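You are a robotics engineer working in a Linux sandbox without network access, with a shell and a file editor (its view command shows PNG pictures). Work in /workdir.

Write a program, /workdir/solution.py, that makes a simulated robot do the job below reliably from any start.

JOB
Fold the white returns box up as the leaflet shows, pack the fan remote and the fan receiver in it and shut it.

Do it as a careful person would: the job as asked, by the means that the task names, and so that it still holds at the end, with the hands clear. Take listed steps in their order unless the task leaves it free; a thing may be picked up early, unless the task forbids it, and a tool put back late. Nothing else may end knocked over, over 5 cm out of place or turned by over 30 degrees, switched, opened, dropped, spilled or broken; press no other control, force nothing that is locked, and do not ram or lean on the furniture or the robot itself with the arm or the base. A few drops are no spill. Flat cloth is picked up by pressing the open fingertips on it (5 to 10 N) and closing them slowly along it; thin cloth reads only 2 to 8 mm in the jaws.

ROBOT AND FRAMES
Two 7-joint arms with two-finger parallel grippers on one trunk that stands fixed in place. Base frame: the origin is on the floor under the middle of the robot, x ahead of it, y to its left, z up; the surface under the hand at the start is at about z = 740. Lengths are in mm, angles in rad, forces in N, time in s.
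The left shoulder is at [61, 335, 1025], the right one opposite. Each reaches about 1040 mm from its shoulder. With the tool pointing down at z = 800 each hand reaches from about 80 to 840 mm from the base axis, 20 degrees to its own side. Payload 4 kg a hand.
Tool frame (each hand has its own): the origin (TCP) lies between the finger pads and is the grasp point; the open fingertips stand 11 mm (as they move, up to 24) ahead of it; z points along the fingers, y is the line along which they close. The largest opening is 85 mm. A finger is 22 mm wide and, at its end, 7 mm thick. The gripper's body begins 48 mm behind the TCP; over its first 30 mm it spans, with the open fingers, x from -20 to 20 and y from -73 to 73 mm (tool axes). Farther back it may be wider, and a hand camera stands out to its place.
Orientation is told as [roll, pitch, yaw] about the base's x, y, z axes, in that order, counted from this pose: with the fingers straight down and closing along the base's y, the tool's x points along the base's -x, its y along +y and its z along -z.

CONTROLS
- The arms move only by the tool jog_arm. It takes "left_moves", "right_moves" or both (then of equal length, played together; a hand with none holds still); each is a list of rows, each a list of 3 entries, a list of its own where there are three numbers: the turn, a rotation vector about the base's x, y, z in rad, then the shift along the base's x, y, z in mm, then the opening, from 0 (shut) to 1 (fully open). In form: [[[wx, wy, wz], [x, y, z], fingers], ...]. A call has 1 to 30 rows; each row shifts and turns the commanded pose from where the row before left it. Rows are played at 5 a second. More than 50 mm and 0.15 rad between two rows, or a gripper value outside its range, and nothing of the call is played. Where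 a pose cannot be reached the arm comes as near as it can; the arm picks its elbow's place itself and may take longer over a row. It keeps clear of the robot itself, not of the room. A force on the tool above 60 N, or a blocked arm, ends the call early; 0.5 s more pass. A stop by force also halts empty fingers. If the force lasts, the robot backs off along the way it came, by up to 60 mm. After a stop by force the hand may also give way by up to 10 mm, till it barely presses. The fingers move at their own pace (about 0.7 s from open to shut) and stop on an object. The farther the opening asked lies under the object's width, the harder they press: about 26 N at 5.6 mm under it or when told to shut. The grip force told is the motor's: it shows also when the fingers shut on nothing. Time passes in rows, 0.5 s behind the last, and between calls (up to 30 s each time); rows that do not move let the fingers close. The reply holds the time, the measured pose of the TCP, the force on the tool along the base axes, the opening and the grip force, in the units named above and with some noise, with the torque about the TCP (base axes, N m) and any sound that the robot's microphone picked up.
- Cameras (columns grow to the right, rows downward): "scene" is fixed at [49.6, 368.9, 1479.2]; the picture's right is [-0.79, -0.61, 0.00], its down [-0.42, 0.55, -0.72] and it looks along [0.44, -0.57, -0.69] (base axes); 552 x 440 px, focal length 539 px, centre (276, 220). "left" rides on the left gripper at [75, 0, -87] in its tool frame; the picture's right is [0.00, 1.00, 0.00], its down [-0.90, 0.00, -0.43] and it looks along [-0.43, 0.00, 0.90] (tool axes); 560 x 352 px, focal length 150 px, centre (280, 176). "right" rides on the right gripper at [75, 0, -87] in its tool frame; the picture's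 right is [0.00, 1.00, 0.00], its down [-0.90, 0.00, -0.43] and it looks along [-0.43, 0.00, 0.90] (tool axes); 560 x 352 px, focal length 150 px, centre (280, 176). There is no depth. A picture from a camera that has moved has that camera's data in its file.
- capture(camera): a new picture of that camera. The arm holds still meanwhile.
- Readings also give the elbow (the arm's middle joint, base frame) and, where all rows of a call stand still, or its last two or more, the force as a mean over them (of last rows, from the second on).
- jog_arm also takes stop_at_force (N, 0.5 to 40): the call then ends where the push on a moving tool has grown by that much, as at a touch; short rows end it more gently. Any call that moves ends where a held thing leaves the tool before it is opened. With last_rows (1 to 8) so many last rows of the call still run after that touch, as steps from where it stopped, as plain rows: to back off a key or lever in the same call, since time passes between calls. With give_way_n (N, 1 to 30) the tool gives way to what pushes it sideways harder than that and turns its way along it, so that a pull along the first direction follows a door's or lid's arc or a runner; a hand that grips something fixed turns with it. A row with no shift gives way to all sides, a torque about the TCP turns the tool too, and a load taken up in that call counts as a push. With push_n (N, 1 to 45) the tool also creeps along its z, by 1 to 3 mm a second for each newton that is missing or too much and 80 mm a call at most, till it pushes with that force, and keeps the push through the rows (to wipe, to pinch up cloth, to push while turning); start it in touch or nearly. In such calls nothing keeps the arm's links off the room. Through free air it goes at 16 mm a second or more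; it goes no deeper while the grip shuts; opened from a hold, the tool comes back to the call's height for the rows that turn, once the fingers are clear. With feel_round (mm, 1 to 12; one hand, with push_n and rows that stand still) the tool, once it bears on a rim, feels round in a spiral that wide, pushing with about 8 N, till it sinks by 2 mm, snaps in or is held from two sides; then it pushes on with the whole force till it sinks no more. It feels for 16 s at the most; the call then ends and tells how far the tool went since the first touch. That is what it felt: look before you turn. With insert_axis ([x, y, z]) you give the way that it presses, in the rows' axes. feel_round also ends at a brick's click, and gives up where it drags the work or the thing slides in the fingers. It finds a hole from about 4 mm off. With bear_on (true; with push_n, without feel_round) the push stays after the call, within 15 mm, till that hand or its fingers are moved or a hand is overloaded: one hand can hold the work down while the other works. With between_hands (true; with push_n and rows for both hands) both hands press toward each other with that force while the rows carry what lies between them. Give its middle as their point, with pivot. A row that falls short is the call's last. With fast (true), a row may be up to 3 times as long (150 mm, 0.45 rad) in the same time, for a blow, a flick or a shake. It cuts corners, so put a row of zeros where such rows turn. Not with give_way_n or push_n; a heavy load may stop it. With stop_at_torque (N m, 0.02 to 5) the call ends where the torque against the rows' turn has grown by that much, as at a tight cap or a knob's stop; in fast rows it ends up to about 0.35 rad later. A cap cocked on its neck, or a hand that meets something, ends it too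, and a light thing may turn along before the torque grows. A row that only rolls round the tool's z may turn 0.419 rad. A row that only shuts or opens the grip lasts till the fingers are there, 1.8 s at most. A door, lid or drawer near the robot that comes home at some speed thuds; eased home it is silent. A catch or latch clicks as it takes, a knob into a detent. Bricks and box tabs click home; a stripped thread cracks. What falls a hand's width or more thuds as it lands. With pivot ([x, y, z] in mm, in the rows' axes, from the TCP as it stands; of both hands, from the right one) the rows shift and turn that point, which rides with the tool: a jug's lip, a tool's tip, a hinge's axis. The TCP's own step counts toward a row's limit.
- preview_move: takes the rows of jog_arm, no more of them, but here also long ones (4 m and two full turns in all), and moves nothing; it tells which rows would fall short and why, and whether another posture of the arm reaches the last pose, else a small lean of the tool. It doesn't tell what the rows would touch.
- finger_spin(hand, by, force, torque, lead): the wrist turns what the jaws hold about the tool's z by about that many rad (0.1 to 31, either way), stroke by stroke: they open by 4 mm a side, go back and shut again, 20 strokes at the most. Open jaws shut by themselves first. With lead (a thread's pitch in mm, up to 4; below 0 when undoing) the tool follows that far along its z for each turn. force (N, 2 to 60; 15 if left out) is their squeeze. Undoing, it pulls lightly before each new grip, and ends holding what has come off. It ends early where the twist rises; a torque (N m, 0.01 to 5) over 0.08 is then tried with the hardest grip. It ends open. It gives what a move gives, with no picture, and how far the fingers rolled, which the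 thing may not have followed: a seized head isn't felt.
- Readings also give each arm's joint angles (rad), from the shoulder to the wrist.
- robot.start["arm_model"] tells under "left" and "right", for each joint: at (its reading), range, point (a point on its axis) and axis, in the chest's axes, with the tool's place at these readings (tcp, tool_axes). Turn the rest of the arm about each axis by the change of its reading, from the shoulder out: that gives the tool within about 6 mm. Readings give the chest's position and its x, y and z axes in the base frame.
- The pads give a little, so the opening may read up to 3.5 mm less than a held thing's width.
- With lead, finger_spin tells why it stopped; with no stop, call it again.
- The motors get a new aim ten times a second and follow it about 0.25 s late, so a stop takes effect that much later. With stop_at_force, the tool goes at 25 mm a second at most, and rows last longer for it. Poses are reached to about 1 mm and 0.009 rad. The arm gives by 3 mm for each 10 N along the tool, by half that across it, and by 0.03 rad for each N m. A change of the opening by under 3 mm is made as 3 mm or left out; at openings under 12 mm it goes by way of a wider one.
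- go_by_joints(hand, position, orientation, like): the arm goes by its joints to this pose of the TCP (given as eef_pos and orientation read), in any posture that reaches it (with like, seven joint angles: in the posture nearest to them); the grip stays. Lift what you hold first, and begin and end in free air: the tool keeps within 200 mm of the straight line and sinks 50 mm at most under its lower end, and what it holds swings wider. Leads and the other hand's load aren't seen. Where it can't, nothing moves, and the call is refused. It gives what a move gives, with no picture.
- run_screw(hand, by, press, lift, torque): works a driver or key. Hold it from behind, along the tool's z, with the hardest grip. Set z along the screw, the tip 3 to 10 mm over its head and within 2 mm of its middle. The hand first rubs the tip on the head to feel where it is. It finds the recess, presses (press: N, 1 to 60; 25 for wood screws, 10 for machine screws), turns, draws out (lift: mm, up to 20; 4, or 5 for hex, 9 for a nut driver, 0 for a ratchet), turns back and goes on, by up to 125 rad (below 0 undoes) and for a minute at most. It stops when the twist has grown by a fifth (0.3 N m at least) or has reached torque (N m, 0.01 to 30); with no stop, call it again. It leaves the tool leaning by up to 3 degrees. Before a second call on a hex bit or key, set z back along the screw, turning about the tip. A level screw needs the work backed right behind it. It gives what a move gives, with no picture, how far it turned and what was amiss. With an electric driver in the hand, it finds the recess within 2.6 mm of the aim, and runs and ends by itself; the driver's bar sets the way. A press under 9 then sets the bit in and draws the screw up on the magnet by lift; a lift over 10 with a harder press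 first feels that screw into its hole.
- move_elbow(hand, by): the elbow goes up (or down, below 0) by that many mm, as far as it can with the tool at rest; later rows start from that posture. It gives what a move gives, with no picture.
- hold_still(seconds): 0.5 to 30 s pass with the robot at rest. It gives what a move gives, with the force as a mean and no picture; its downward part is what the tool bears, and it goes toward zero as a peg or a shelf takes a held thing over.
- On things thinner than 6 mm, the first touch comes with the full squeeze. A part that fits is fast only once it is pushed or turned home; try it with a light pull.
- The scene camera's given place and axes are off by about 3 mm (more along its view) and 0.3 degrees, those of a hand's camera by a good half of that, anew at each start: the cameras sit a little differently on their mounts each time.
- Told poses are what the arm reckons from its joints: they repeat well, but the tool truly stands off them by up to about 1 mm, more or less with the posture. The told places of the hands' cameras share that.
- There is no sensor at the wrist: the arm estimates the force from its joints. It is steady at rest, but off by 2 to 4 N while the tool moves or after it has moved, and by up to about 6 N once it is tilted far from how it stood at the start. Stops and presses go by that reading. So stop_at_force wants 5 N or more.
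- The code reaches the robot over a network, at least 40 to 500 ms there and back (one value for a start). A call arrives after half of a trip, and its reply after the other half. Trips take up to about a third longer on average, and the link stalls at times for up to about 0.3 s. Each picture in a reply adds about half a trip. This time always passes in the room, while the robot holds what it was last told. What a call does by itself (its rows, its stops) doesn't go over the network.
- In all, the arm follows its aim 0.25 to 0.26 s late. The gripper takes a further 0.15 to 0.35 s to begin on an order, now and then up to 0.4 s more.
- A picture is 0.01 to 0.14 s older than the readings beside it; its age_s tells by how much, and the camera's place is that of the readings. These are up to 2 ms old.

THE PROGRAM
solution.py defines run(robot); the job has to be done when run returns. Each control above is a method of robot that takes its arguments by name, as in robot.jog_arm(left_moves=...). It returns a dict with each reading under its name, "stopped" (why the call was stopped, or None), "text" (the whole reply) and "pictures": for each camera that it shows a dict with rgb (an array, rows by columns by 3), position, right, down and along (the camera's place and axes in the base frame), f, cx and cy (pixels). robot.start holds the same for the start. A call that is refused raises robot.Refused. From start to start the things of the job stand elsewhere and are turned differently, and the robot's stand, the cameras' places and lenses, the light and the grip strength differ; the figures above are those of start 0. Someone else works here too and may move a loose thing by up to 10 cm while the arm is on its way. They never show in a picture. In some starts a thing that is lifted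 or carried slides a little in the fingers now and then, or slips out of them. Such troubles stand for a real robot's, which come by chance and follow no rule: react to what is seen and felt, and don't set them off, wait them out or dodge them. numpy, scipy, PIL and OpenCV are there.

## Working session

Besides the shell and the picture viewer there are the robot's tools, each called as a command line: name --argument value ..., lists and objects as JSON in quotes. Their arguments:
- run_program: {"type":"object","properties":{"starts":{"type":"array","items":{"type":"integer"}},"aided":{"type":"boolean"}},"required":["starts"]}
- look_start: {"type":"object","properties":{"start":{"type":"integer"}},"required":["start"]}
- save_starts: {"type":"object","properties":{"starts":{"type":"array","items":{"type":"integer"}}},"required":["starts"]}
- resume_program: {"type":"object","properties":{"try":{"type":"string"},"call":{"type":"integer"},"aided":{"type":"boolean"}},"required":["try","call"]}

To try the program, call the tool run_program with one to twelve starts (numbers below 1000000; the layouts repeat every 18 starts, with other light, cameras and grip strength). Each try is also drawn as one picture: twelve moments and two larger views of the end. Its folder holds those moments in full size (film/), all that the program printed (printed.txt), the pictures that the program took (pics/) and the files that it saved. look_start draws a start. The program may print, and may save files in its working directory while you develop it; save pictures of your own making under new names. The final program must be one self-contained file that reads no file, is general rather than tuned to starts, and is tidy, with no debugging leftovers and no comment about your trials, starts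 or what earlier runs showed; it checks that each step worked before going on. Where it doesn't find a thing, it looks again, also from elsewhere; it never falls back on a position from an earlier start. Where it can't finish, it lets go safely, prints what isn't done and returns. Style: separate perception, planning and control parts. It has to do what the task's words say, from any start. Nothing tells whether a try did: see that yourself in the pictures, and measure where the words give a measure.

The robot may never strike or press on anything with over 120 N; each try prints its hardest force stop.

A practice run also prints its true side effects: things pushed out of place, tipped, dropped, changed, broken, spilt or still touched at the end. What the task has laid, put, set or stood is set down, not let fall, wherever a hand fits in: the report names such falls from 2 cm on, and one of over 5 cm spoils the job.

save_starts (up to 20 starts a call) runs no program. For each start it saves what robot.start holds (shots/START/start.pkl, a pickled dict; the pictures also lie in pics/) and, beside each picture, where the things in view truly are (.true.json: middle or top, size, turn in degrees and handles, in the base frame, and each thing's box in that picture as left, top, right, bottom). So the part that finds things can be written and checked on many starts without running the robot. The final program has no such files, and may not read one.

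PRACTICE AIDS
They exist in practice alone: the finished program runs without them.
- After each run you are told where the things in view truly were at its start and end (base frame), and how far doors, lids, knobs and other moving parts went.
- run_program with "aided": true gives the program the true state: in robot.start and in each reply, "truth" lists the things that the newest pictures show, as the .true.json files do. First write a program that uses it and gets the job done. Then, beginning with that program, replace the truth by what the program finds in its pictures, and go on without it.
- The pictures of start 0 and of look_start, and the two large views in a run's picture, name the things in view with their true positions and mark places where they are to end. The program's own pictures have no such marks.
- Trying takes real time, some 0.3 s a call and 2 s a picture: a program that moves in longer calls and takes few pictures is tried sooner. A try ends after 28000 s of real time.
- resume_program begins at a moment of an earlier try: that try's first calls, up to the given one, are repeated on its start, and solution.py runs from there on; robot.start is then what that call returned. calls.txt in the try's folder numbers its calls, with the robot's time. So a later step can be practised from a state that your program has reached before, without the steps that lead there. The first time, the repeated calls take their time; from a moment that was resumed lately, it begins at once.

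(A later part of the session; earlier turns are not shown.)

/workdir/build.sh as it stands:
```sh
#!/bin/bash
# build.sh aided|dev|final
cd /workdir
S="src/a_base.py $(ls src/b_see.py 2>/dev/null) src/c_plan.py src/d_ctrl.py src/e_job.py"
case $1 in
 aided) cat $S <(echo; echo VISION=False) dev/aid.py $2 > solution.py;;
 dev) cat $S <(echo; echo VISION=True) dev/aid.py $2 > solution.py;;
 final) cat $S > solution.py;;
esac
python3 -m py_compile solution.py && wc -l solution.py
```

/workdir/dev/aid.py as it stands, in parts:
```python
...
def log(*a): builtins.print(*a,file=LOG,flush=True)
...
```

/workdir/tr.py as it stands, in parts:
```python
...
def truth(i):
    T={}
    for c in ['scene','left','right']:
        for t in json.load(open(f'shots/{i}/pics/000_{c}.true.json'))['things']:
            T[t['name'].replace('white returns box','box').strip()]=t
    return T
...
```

```bash
cd /workdir
cp -r src src_041; for s in 17 8 14 3 5 6; do echo "== $s"; sed -n '/STEP lay_ready  try0/,/STEP side far/p' runs/041_start$s/log.txt | grep -E "box|STEP|STOP|FAIL|item" | cut -c1-110; done; echo; sed -n '/STEP front_wall  try0/,/STEP back_wall/p' runs/041_start6/log.txt | cut -c1-150
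```

```text
== 17
STEP lay_ready  try0 #3 t5
   item fan receiver (586 247 11)
   item fan receiver (591 281 0)
   item fan remote (471 224 269)
   item fan remote (430 281 180)
   box 487.1 -75.5 121.6 
   box 559.8 -20.1 146.3 
STEP lay_ready  try1 #35 t62
   box 559.8 -20.1 146.3 
   box 522.4 0.7 170.3 
STEP lay_ready  try2 #43 t78
   box 522.3 0.6 170.2 
   box 484.1 11.7 177.3 
STEP lay_ready  try3 #51 t92
   box 484.1 11.7 177.3 
   box 474.5 11.1 179.2 
STEP side far try0 #59 t105
== 8
STEP lay_ready  try0 #3 t5
   item fan receiver (533 199 58)
   item fan receiver (531 280 0)
   box 587.3 -195.1 154.6 
   box 525.6 -4.4 169.0 
STEP lay_ready  try1 #23 t44
   item fan remote (731 100 -27)
   item fan remote (710 280 0)
   box 525.3 -4.4 169.1 
   box 493.9 10.9 175.5 
STEP lay_ready  try2 #43 t79
   box 493.8 11.0 175.6 
   box 477.0 10.9 178.9 
STEP side far try0 #51 t93
== 14
STEP lay_ready  try0 #3 t5
   item fan receiver (392 251 224)
STEP lay_ready  try1 #12 t22
   item fan receiver (444 308 224)
   item fan receiver (441 309 180)
   item fan remote (424 126 172)
   item fan remote (601 279 180)
   box 397.0 -150.2 149.9 
   box 418.9 5.3 172.1 
STEP lay_ready  try2 #44 t76
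   box 418.9 5.3 172.1 
   box 406.1 9.7 179.0 
STEP side far try0 #52 t90
== 3
STEP lay_ready  try0 #3 t5
   item fan receiver (577 137 199)
   item fan receiver (586 280 180)
   item fan remote (459 -65 179)
   item fan remote (425 280 180)
   box 375.6 -407.8 199.7 
   box 407.9 -15.1 183.7 
STEP lay_ready  try1 #36 t73
   box 407.9 -15.1 183.7 
   box 424.8 11.2 180.3 
STEP side far try0 #44 t88
== 5
STEP lay_ready  try0 #3 t5
   item fan receiver (625 156 -13)
   item fan receiver (631 280 0)
   item fan remote (395 141 242)
   item fan remote (430 280 180)
   box 446.6 -110.4 207.6 
   box 459.7 5.2 183.4 
STEP side far try0 #35 t67
== 6
STEP lay_ready  try0 #3 t5
   item fan receiver (345 279 59)
   item fan receiver (399 280 0)
   item fan remote (295 85 176)
   item fan remote (560 280 180)
   box 384.6 -210.6 186.3 
   box 434.6 6.2 181.3 
STEP side far try0 #35 t62

STEP front_wall  try0 #94 t195
   #95 t198 go r:e(2 1 16) F(-3 -2 32) 
   #96 t203 pry_up l:e(0 8 4) F(-1 13 12) r:e(3 -3 16) F(-4 -9 34) WT=9 IW=47
   #97 t206 raise_front_wall r:e(3 1 16) F(-3 -2 33) WT=-1 IW=26
   #98 t208 raise_front_wall r:e(3 1 16) F(-3 -2 33) 
   #99 t211 raise_front_wall r:e(3 1 16) F(-3 -3 33) 
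   #100 t214 go r:e(3 1 16) F(-3 -2 33) 
   box 439.9 8.0 182.6 FRONT=0 IW=26
  -> False
STEP front_wall  try1 #101 t214
   #102 t216 go r:e(3 1 16) F(-2 -2 33) 
   #103 t221 pry_up r:e(3 -3 16) F(-2 -7 34) FRONT=5 WT=9 IW=52
   #104 t224 raise_front_wall r:e(3 2 16) F(-1 -1 32) FRONT=62 IW=49
   #105 t226 raise_front_wall l:e(1 -1 3) F(-0 0 5) r:e(3 2 16) F(-1 -1 32) FRONT=90 WT=12 IW=112 FFE=90 NFE=91
   #106 t230 raise_front_wall r:e(3 2 16) F(-1 -1 32) FRONT=46 WT=1 IW=57 FFE=89 NFE=89
   #107 t232 go r:e(3 2 16) F(-1 -1 32) 
   box 440.2 8.7 182.6 FRONT=46 IW=57
  -> True
STEP inner_wall  try0 #108 t232
   #109 t234 go r:e(3 2 16) F(-1 -1 32) 
   #110 t237 roll_inner_wall r:e(3 2 16) F(-1 -1 32) FRONT=90 WT=5 IW=79 FFE=90
   #111 t238 roll_inner_wall r:e(3 2 16) F(-1 -1 32) FRONT=89 WT=8 IW=97
   #112 t239 roll_inner_wall r:e(3 2 16) F(-1 -0 32) FRONT=90 WT=10 IW=114
   #113 t240 roll_inner_wall l:e(1 -2 7) F(-3 0 12) r:e(3 2 16) F(-1 -0 31) WT=18 IW=117 FS=84
   #114 t242 roll_inner_wall l:e(1 -3 7) F(-3 -1 12) r:e(3 2 16) F(-1 -1 32) WT=28 FS=85 NS=85
   #115 t243 roll_inner_wall l:e(1 -3 6) F(-2 -3 8) r:e(3 2 16) F(-1 -1 32) WT=39 IW=120 FS=86 NS=86
   #116 t244 roll_inner_wall l:e(1 -2 3) F(-0 -4 3) r:e(3 2 16) F(-1 -1 32) WT=50 IW=124 FS=87 NS=87
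   #118 t252 lock_front_wall l:e(0 -2 16) F(-7 0 36) r:e(4 2 16) F(-0 -0 31) FRONT=89 WT=75 IW=96 FS=88 NS=88
   #119 t254 press l:e(0 -2 21) F(-8 0 48) r:e(4 2 16) F(-0 -0 31) 
   #121 t257 press l:e(0 -2 10) F(-4 0 22) r:e(4 2 16) F(-0 -0 31) 
   #122 t258 press l:e(0 -2 8) F(-3 0 17) r:e(4 2 16) F(-1 -0 31) 
   #123 t260 set_opening l:e(1 0 9) F(-2 0 19) r:e(4 2 16) F(-1 -0 32) WT=70 IW=110
   #124 t261 press l:e(1 0 19) F(-4 1 42) r:e(4 2 16) F(-0 -0 31) 
   #125 t262 press l:e(1 0 21) F(-4 2 47) r:e(4 2 16) F(-0 -0 32) WT=71 IW=109
   #126 t265 open_under_load l:e(1 -1 21) F(-5 3 49) r:e(4 2 16) F(0 -0 31) FRONT=90 WT=84 IW=96 heard: click, click
   #128 t272 lock_front_wall r:e(4 2 16) F(-0 -1 32) WT=83
   #129 t274 go r:e(4 2 16) F(-1 -0 32) 
   box 440.4 9.1 182.7 FRONT=90 WT=83 IW=96 FS=89 NS=89
  -> True
STEP back_wall  try0 #130 t274
```

```bash
cd /workdir; sed -n '/STEP pack fan receiver try0/,$p' runs/041_start3/log.txt | cut -c1-150; for s in 17 8 14 3 5; do echo "== $s"; sed -n '/STEP front_wall  try0/,/->/p' runs/041_start$s/log.txt | cut -c1-150; done
```

```text
STEP pack fan receiver try0 #173 t404
   #174 t407 go l:e(4 -3 16) F(-2 5 24) 
   #175 t410 lift BW=25
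   #176 t412 go 
   box 429.9 8.7 182.1 BW=25
   #178 t416 go 
   item fan receiver (586 280 180)
   #180 t419 go 
   #181 t421 pick_up 
   #182 t424 set_opening 
   #183 t425 set_down 
   #184 t429 go 
   #185 t430 set_down 
   #186 t433 set_opening 
   #187 t435 lift 
   #188 t438 go 
   box 429.9 8.7 182.1 
   item fan receiver (409 -32 182)
  -> True
STEP pack fan remote try0 #190 t438
   #191 t442 go 
   item fan remote (425 280 180)
   #193 t445 go 
   #194 t447 pick_up 
   #195 t450 set_opening 
   #196 t451 set_down 
   STOP stopped in row 9 (left hand): the held thing left the tool; the comman
   FAIL stopped in row 9 (left hand): the held thing left the tool; the commanded pose is now the measured one
   #197 t454 go 
  -> None
   #198 t456 set_opening 
   #199 t457 lift 
   #200 t459 lift 
STEP pack fan remote try1 #200 t459
   #201 t462 go 
   item fan remote (434 126 181)
   #203 t465 go BW=32 LID=2
   #204 t467 pick_up IW=96 BW=33
   #205 t473 set_opening WT=83 BW=24 LID=-1
   #206 t474 set_down BW=27 LID=1
   #207 t477 go l:e(-0 1 -3) F(0 2 3) BW=20 FLAP=45
  -> None
   #208 t479 set_opening NBE=90
   #209 t482 lift 
   #210 t484 lift 
STEP pack fan remote try2 #210 t484
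   #211 t486 go 
   item fan remote (433 119 181)
   #213 t489 go BW=25 FBE=89
   STOP stopped in row 5 (left hand): the force on the tool changed by as much
   FAIL stopped in row 5 (left hand): the force on the tool changed by as much as was asked; the commanded pose now lies on the row's line, as far alo
   #214 t491 pick_up 
  -> None
   #215 t493 set_opening 
   #216 t495 lift 
   #217 t497 lift 
STEP pack fan remote try3 #217 t497
   #218 t499 go 
   item fan remote (433 119 181)
   #220 t503 go 
   #221 t505 pick_up 
   #222 t507 set_opening 
   #223 t508 set_down 
   #224 t511 go l:e(-1 -3 25) F(-10 3 46) FRONT=90 WT=92 IW=87 FS=89 NS=90 NFE=91
   STOP stopped in row 3 (left hand): the force on the tool passed its limit a
   FAIL stopped in row 3 (left hand): the force on the tool passed its limit at 70 N (the readings are from after the stop); the commanded pose is now
   #225 t512 set_down FRONT=90 WT=93 IW=86 NFE=90
  -> None
   #226 t515 set_opening 
   #227 t517 lift 
   #228 t519 lift 
STEP pack fan remote try4 #228 t519
   #229 t521 go 
   item fan remote (446 19 172)
   #231 t525 go 
   #232 t527 pick_up l:e(1 0 3) F(-2 2 7) 
   #233 t529 set_opening l:e(2 1 3) F(-0 2 6) 
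   #234 t530 set_down 
   #235 t533 go l:e(1 0 4) F(1 1 7) 
   #236 t534 set_down l:e(1 0 11) F(-2 5 25) 
   #237 t537 set_opening l:e(1 0 11) F(1 2 1) 
   #238 t540 lift l:e(-2 1 -5) F(1 0 -0) WT=93
   #239 t542 go 
   box 444.9 -7.1 188.0 
   item fan remote (440 25 183)
  -> False
   #242 t545 set_opening 
   #243 t546 lift 
   #244 t548 lift 
== 17
STEP front_wall  try0 #118 t236
   #119 t239 go r:e(3 2 16) F(-3 -3 30) 
   #120 t244 pry_up l:e(-0 7 5) F(-3 12 12) r:e(3 -3 16) F(-4 -10 32) WT=10 IW=45
   #121 t247 raise_front_wall r:e(3 2 16) F(-4 -4 30) WT=-1 IW=25
   #122 t251 raise_front_wall r:e(3 2 16) F(-3 -4 30) 
   #123 t254 raise_front_wall r:e(3 2 16) F(-3 -4 31) 
   #124 t256 go r:e(3 2 16) F(-3 -3 30) 
   box 479.7 12.0 180.3 FRONT=0 IW=25
  -> False
== 8
STEP front_wall  try0 #110 t234
   #111 t236 go r:e(2 2 15) F(-4 -4 28) 
   #112 t242 pry_up l:e(-0 7 4) F(-3 13 12) r:e(3 -2 15) F(-5 -10 29) WT=9 IW=47
   #113 t244 raise_front_wall r:e(3 2 15) F(-4 -4 27) WT=-0 IW=26
   #114 t247 raise_front_wall r:e(3 2 15) F(-4 -4 28) 
   #115 t251 raise_front_wall r:e(3 2 15) F(-4 -4 28) 
   #116 t253 go r:e(3 2 15) F(-4 -4 27) 
   box 481.8 12.9 179.7 FRONT=0 IW=26
  -> False
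== 14
STEP front_wall  try0 #111 t228
   #112 t230 go r:e(2 2 15) F(-4 -2 34) 
   #113 t236 pry_up l:e(1 7 5) F(-1 14 14) r:e(3 -3 15) F(-3 -10 35) WT=8 IW=50
   #114 t238 raise_front_wall r:e(3 2 15) F(-3 -3 34) WT=-0 IW=27
   #115 t241 raise_front_wall r:e(3 2 15) F(-3 -3 33) 
   #116 t244 raise_front_wall r:e(3 2 15) F(-2 -3 34) 
   #117 t246 go r:e(3 2 15) F(-3 -3 33) 
   box 411.3 11.5 180.4 FRONT=0 IW=27
  -> False
== 3
STEP front_wall  try0 #103 t233
   #104 t236 go r:e(2 2 15) F(-4 -2 32) 
   #105 t241 pry_up l:e(1 6 5) F(0 14 14) r:e(3 -3 15) F(-4 -10 34) WT=8 IW=49
   #106 t244 raise_front_wall r:e(3 2 15) F(-3 -2 32) FRONT=48 WT=12 IW=66
   #107 t247 raise_front_wall l:e(0 -1 2) F(-1 0 6) r:e(3 2 15) F(-3 -2 32) FRONT=86 IW=101 NS=88 NFE=102
   #108 t250 raise_front_wall r:e(3 2 15) F(-3 -3 33) FRONT=42 WT=1 IW=51 NS=83 NFE=90
   #109 t253 go r:e(3 2 15) F(-3 -2 32) 
   box 429.1 12.1 181.1 FRONT=42 IW=51
  -> True
== 5
STEP front_wall  try0 #94 t213
   #95 t216 go r:e(2 1 16) F(-5 -2 32) 
   #96 t221 pry_up l:e(1 6 5) F(-3 11 12) r:e(2 -3 16) F(-5 -8 33) WT=9 IW=47
   #97 t225 raise_front_wall r:e(2 1 16) F(-5 -1 32) WT=-0 IW=26
   #98 t228 raise_front_wall r:e(2 1 16) F(-5 -1 32) 
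   #99 t231 raise_front_wall r:e(2 2 16) F(-5 -2 32) 
   #100 t233 go r:e(2 2 16) F(-4 -1 31) 
   box 464.7 6.9 184.6 FRONT=0 IW=26
  -> False
```

```bash
cd /workdir; cat > dev/dmp.py <<'E'
import pickle,sys,numpy as np,cv2
from PIL import Image
def load(run): return pickle.load(open(f'/workdir/runs/{run}/dump.pkl','rb'))
def sheet(ims,out,cols=3,scale=1):
    ims=[cv2.resize(i,None,fx=scale,fy=scale,interpolation=cv2.INTER_AREA) if scale!=1 else i for i in ims]
    while len(ims)%cols: ims.append(np.zeros_like(ims[0]))
    Image.fromarray(np.vstack([np.hstack(ims[k:k+cols]) for k in range(0,len(ims),cols)])).save(out)
def label(im,t):
    im=np.ascontiguousarray(im).copy(); cv2.putText(im,t,(4,16),0,.55,(0,0,0),3); cv2.putText(im,t,(4,16),0,.55,(0,255,255),1); return im
if __name__=='__main__':
    D=load(sys.argv[1]); idx=list(map(int,sys.argv[2:])) or range(len(D))
    if len(sys.argv)==2: print(' | '.join(f"{i} {d['step']} {d['hand'][0]}" for i,d in enumerate(D)))
    else: sheet([label(D[i]['picture']['rgb'],f"{i} {D[i]['step']} {D[i]['hand']}") for i in idx],'/workdir/v/s.png')
E
python3 dev/dmp.py 041_start6; python3 dev/dmp.py 041_start6 0 1 2 6 9 11 13 17 21 22 23 25 26 28 29 30 33 35
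```

```text
0 survey  l | 1 survey  r | 2 lay_ready  l | 3 lay_ready  l | 4 lay_ready  l | 5 lay_ready  l | 6 lay_ready  r | 7 lay_ready  r | 8 side far r | 9 side far r | 10 side far r | 11 side near r | 12 ear far back r | 13 ear near back r | 14 ear far front l | 15 ear far front l | 16 ear far front l | 17 ear near front l | 18 upright far l | 19 upright near l | 20 front_wall  l | 21 front_wall  l | 22 inner_wall  l | 23 back_wall  r | 24 back_wall  r | 25 back_wall  r | 26 wing far r | 27 wing far r | 28 wing far r | 29 wing near r | 30 flap  r | 31 pack fan receiver l | 32 pack fan receiver l | 33 pack fan receiver l | 34 pack fan receiver l | 35 pack fan remote l | 36 pack fan remote l | 37 pack fan remote l | 38 shut  l | 39 shut  l
```

View /workdir/v/s.png

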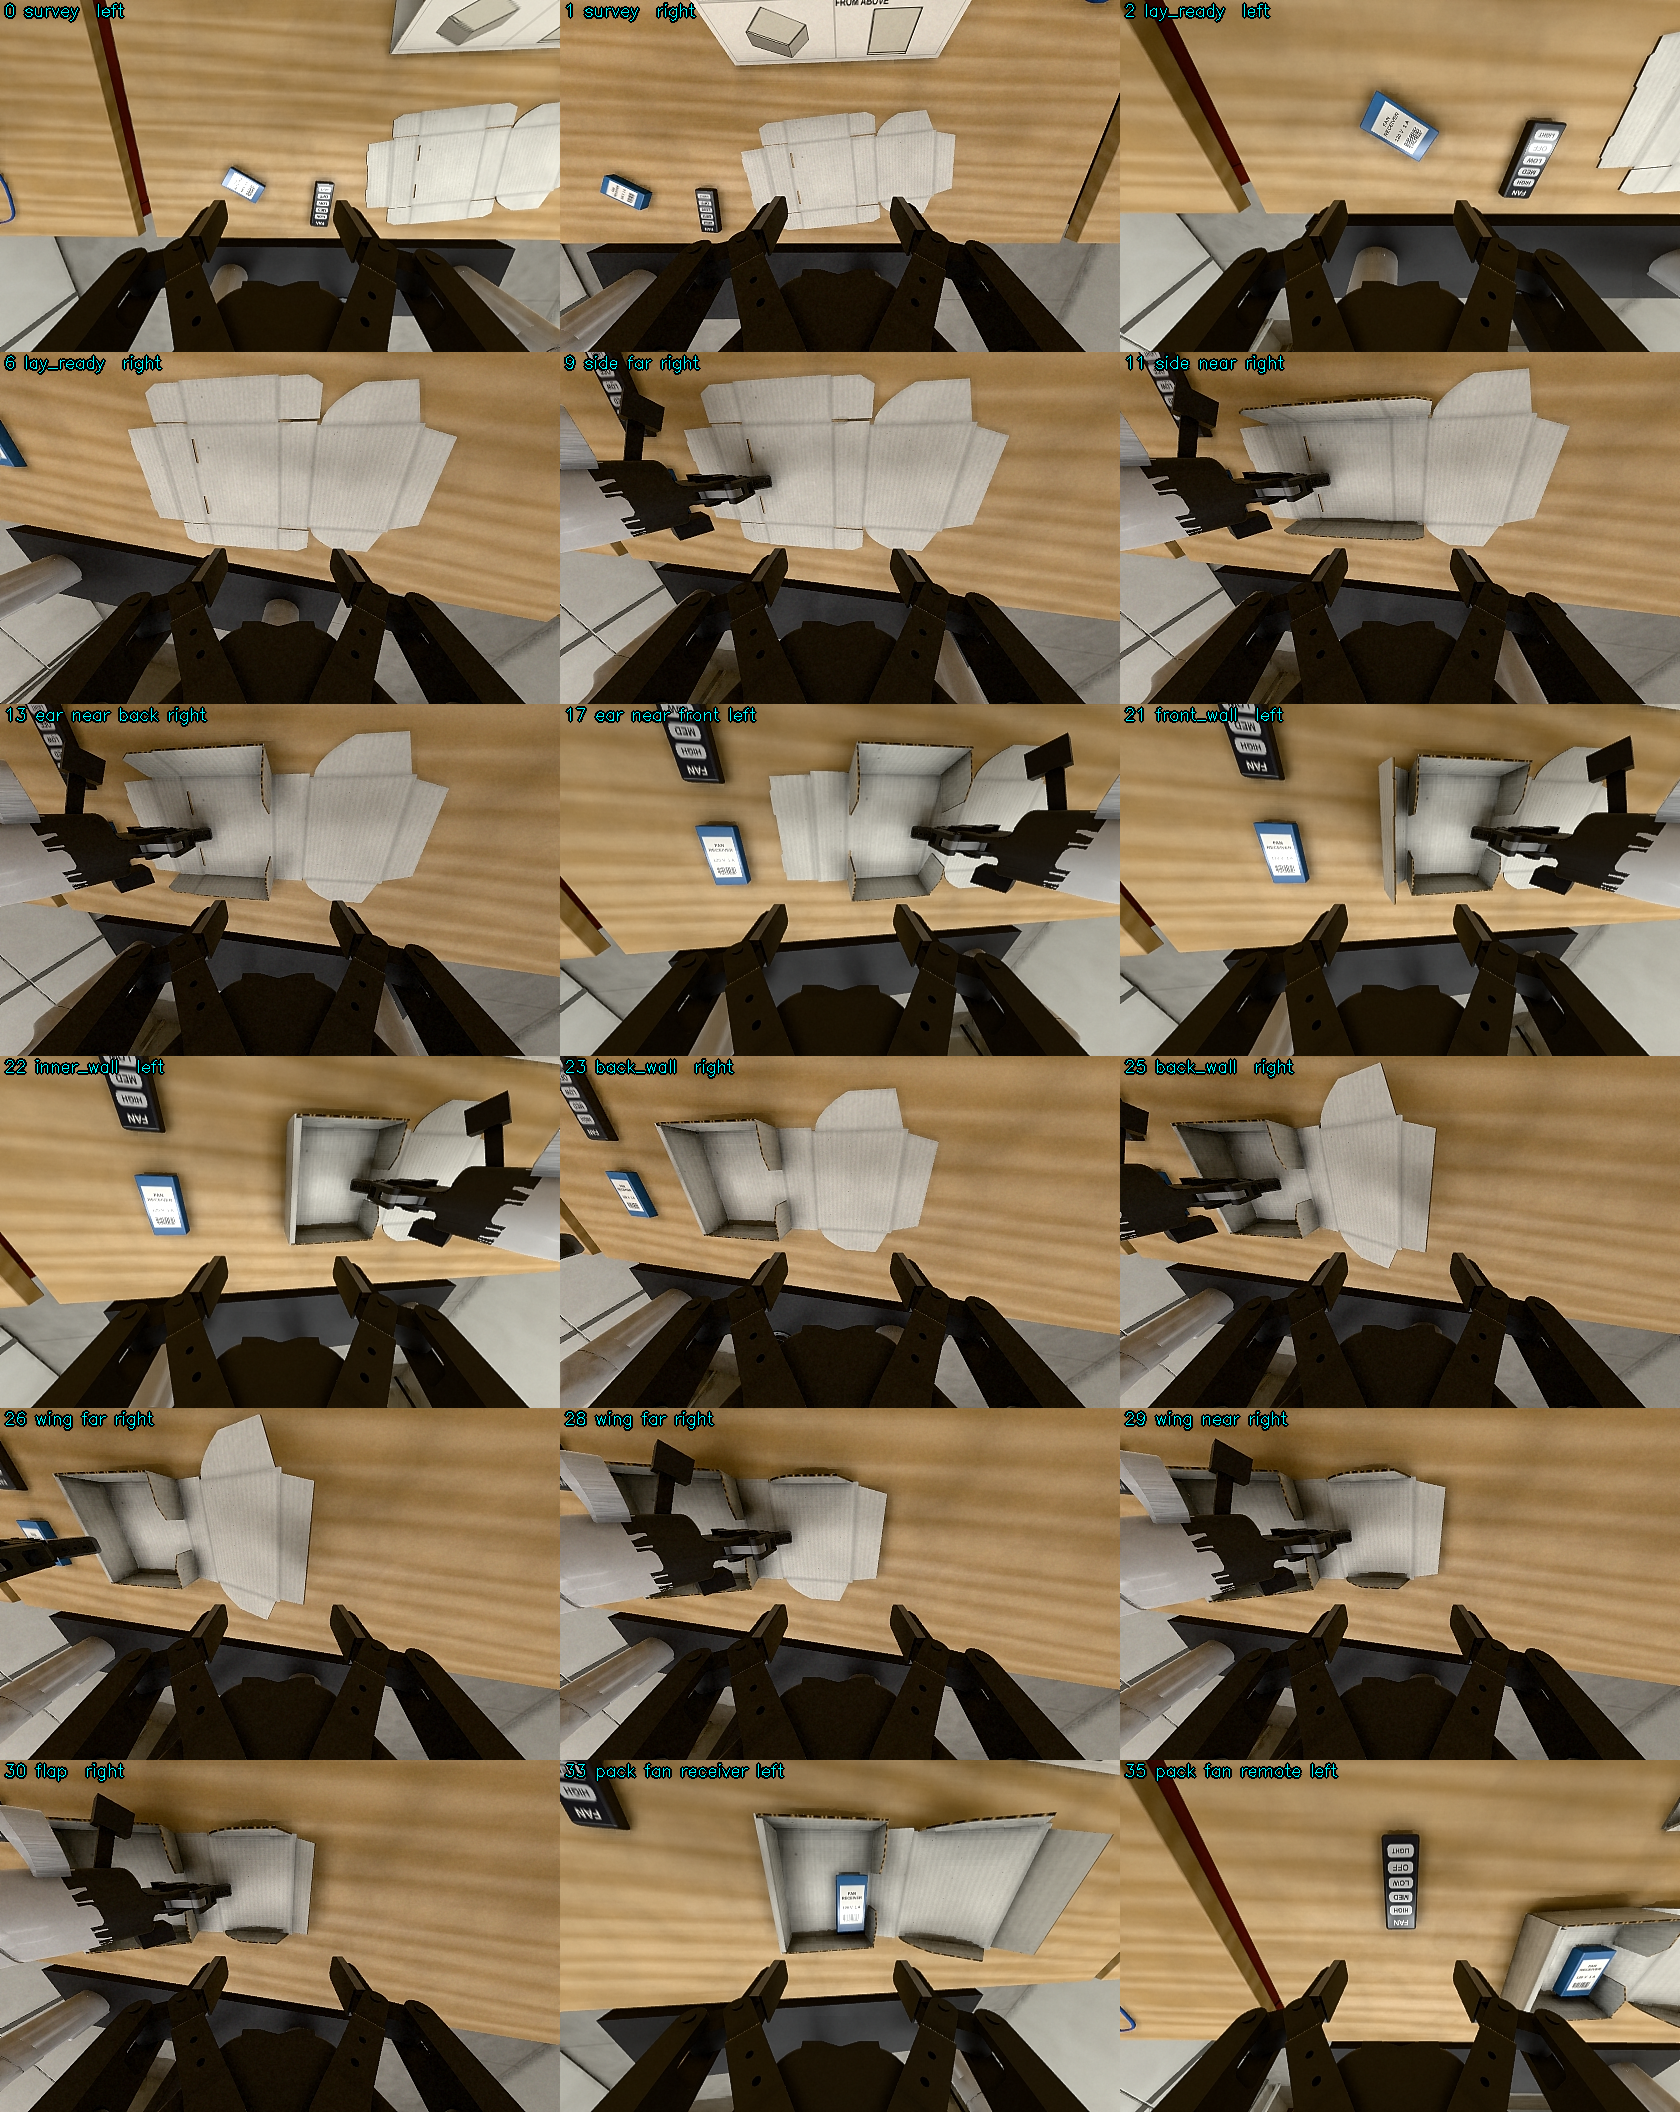

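```bash
cd /workdir; cat > dev/v1.py <<'E'
from dmp import *
ims=[]
for run,i in (('041_start5',13),('041_start8',27),('041_start17',-1),('041_start14',-2),('041_start3',1),('039_start4',14)):
    D=load(run); rgb=D[i]['picture']['rgb']; f=rgb.astype('f4')
    c=(f[...,0]-f[...,2])/(f.sum(2)+20)
    g=np.uint8(np.clip((c+.05)/.35,0,1)*255)
    ims+=[label(rgb[:260],run+' '+D[i]['step']),cv2.applyColorMap(g,cv2.COLORMAP_JET)[:260,:,::-1]]
sheet(ims,'/workdir/v/s.png',2,1.4)
E
cd dev; python3 v1.py
```

```text
(no output)
```

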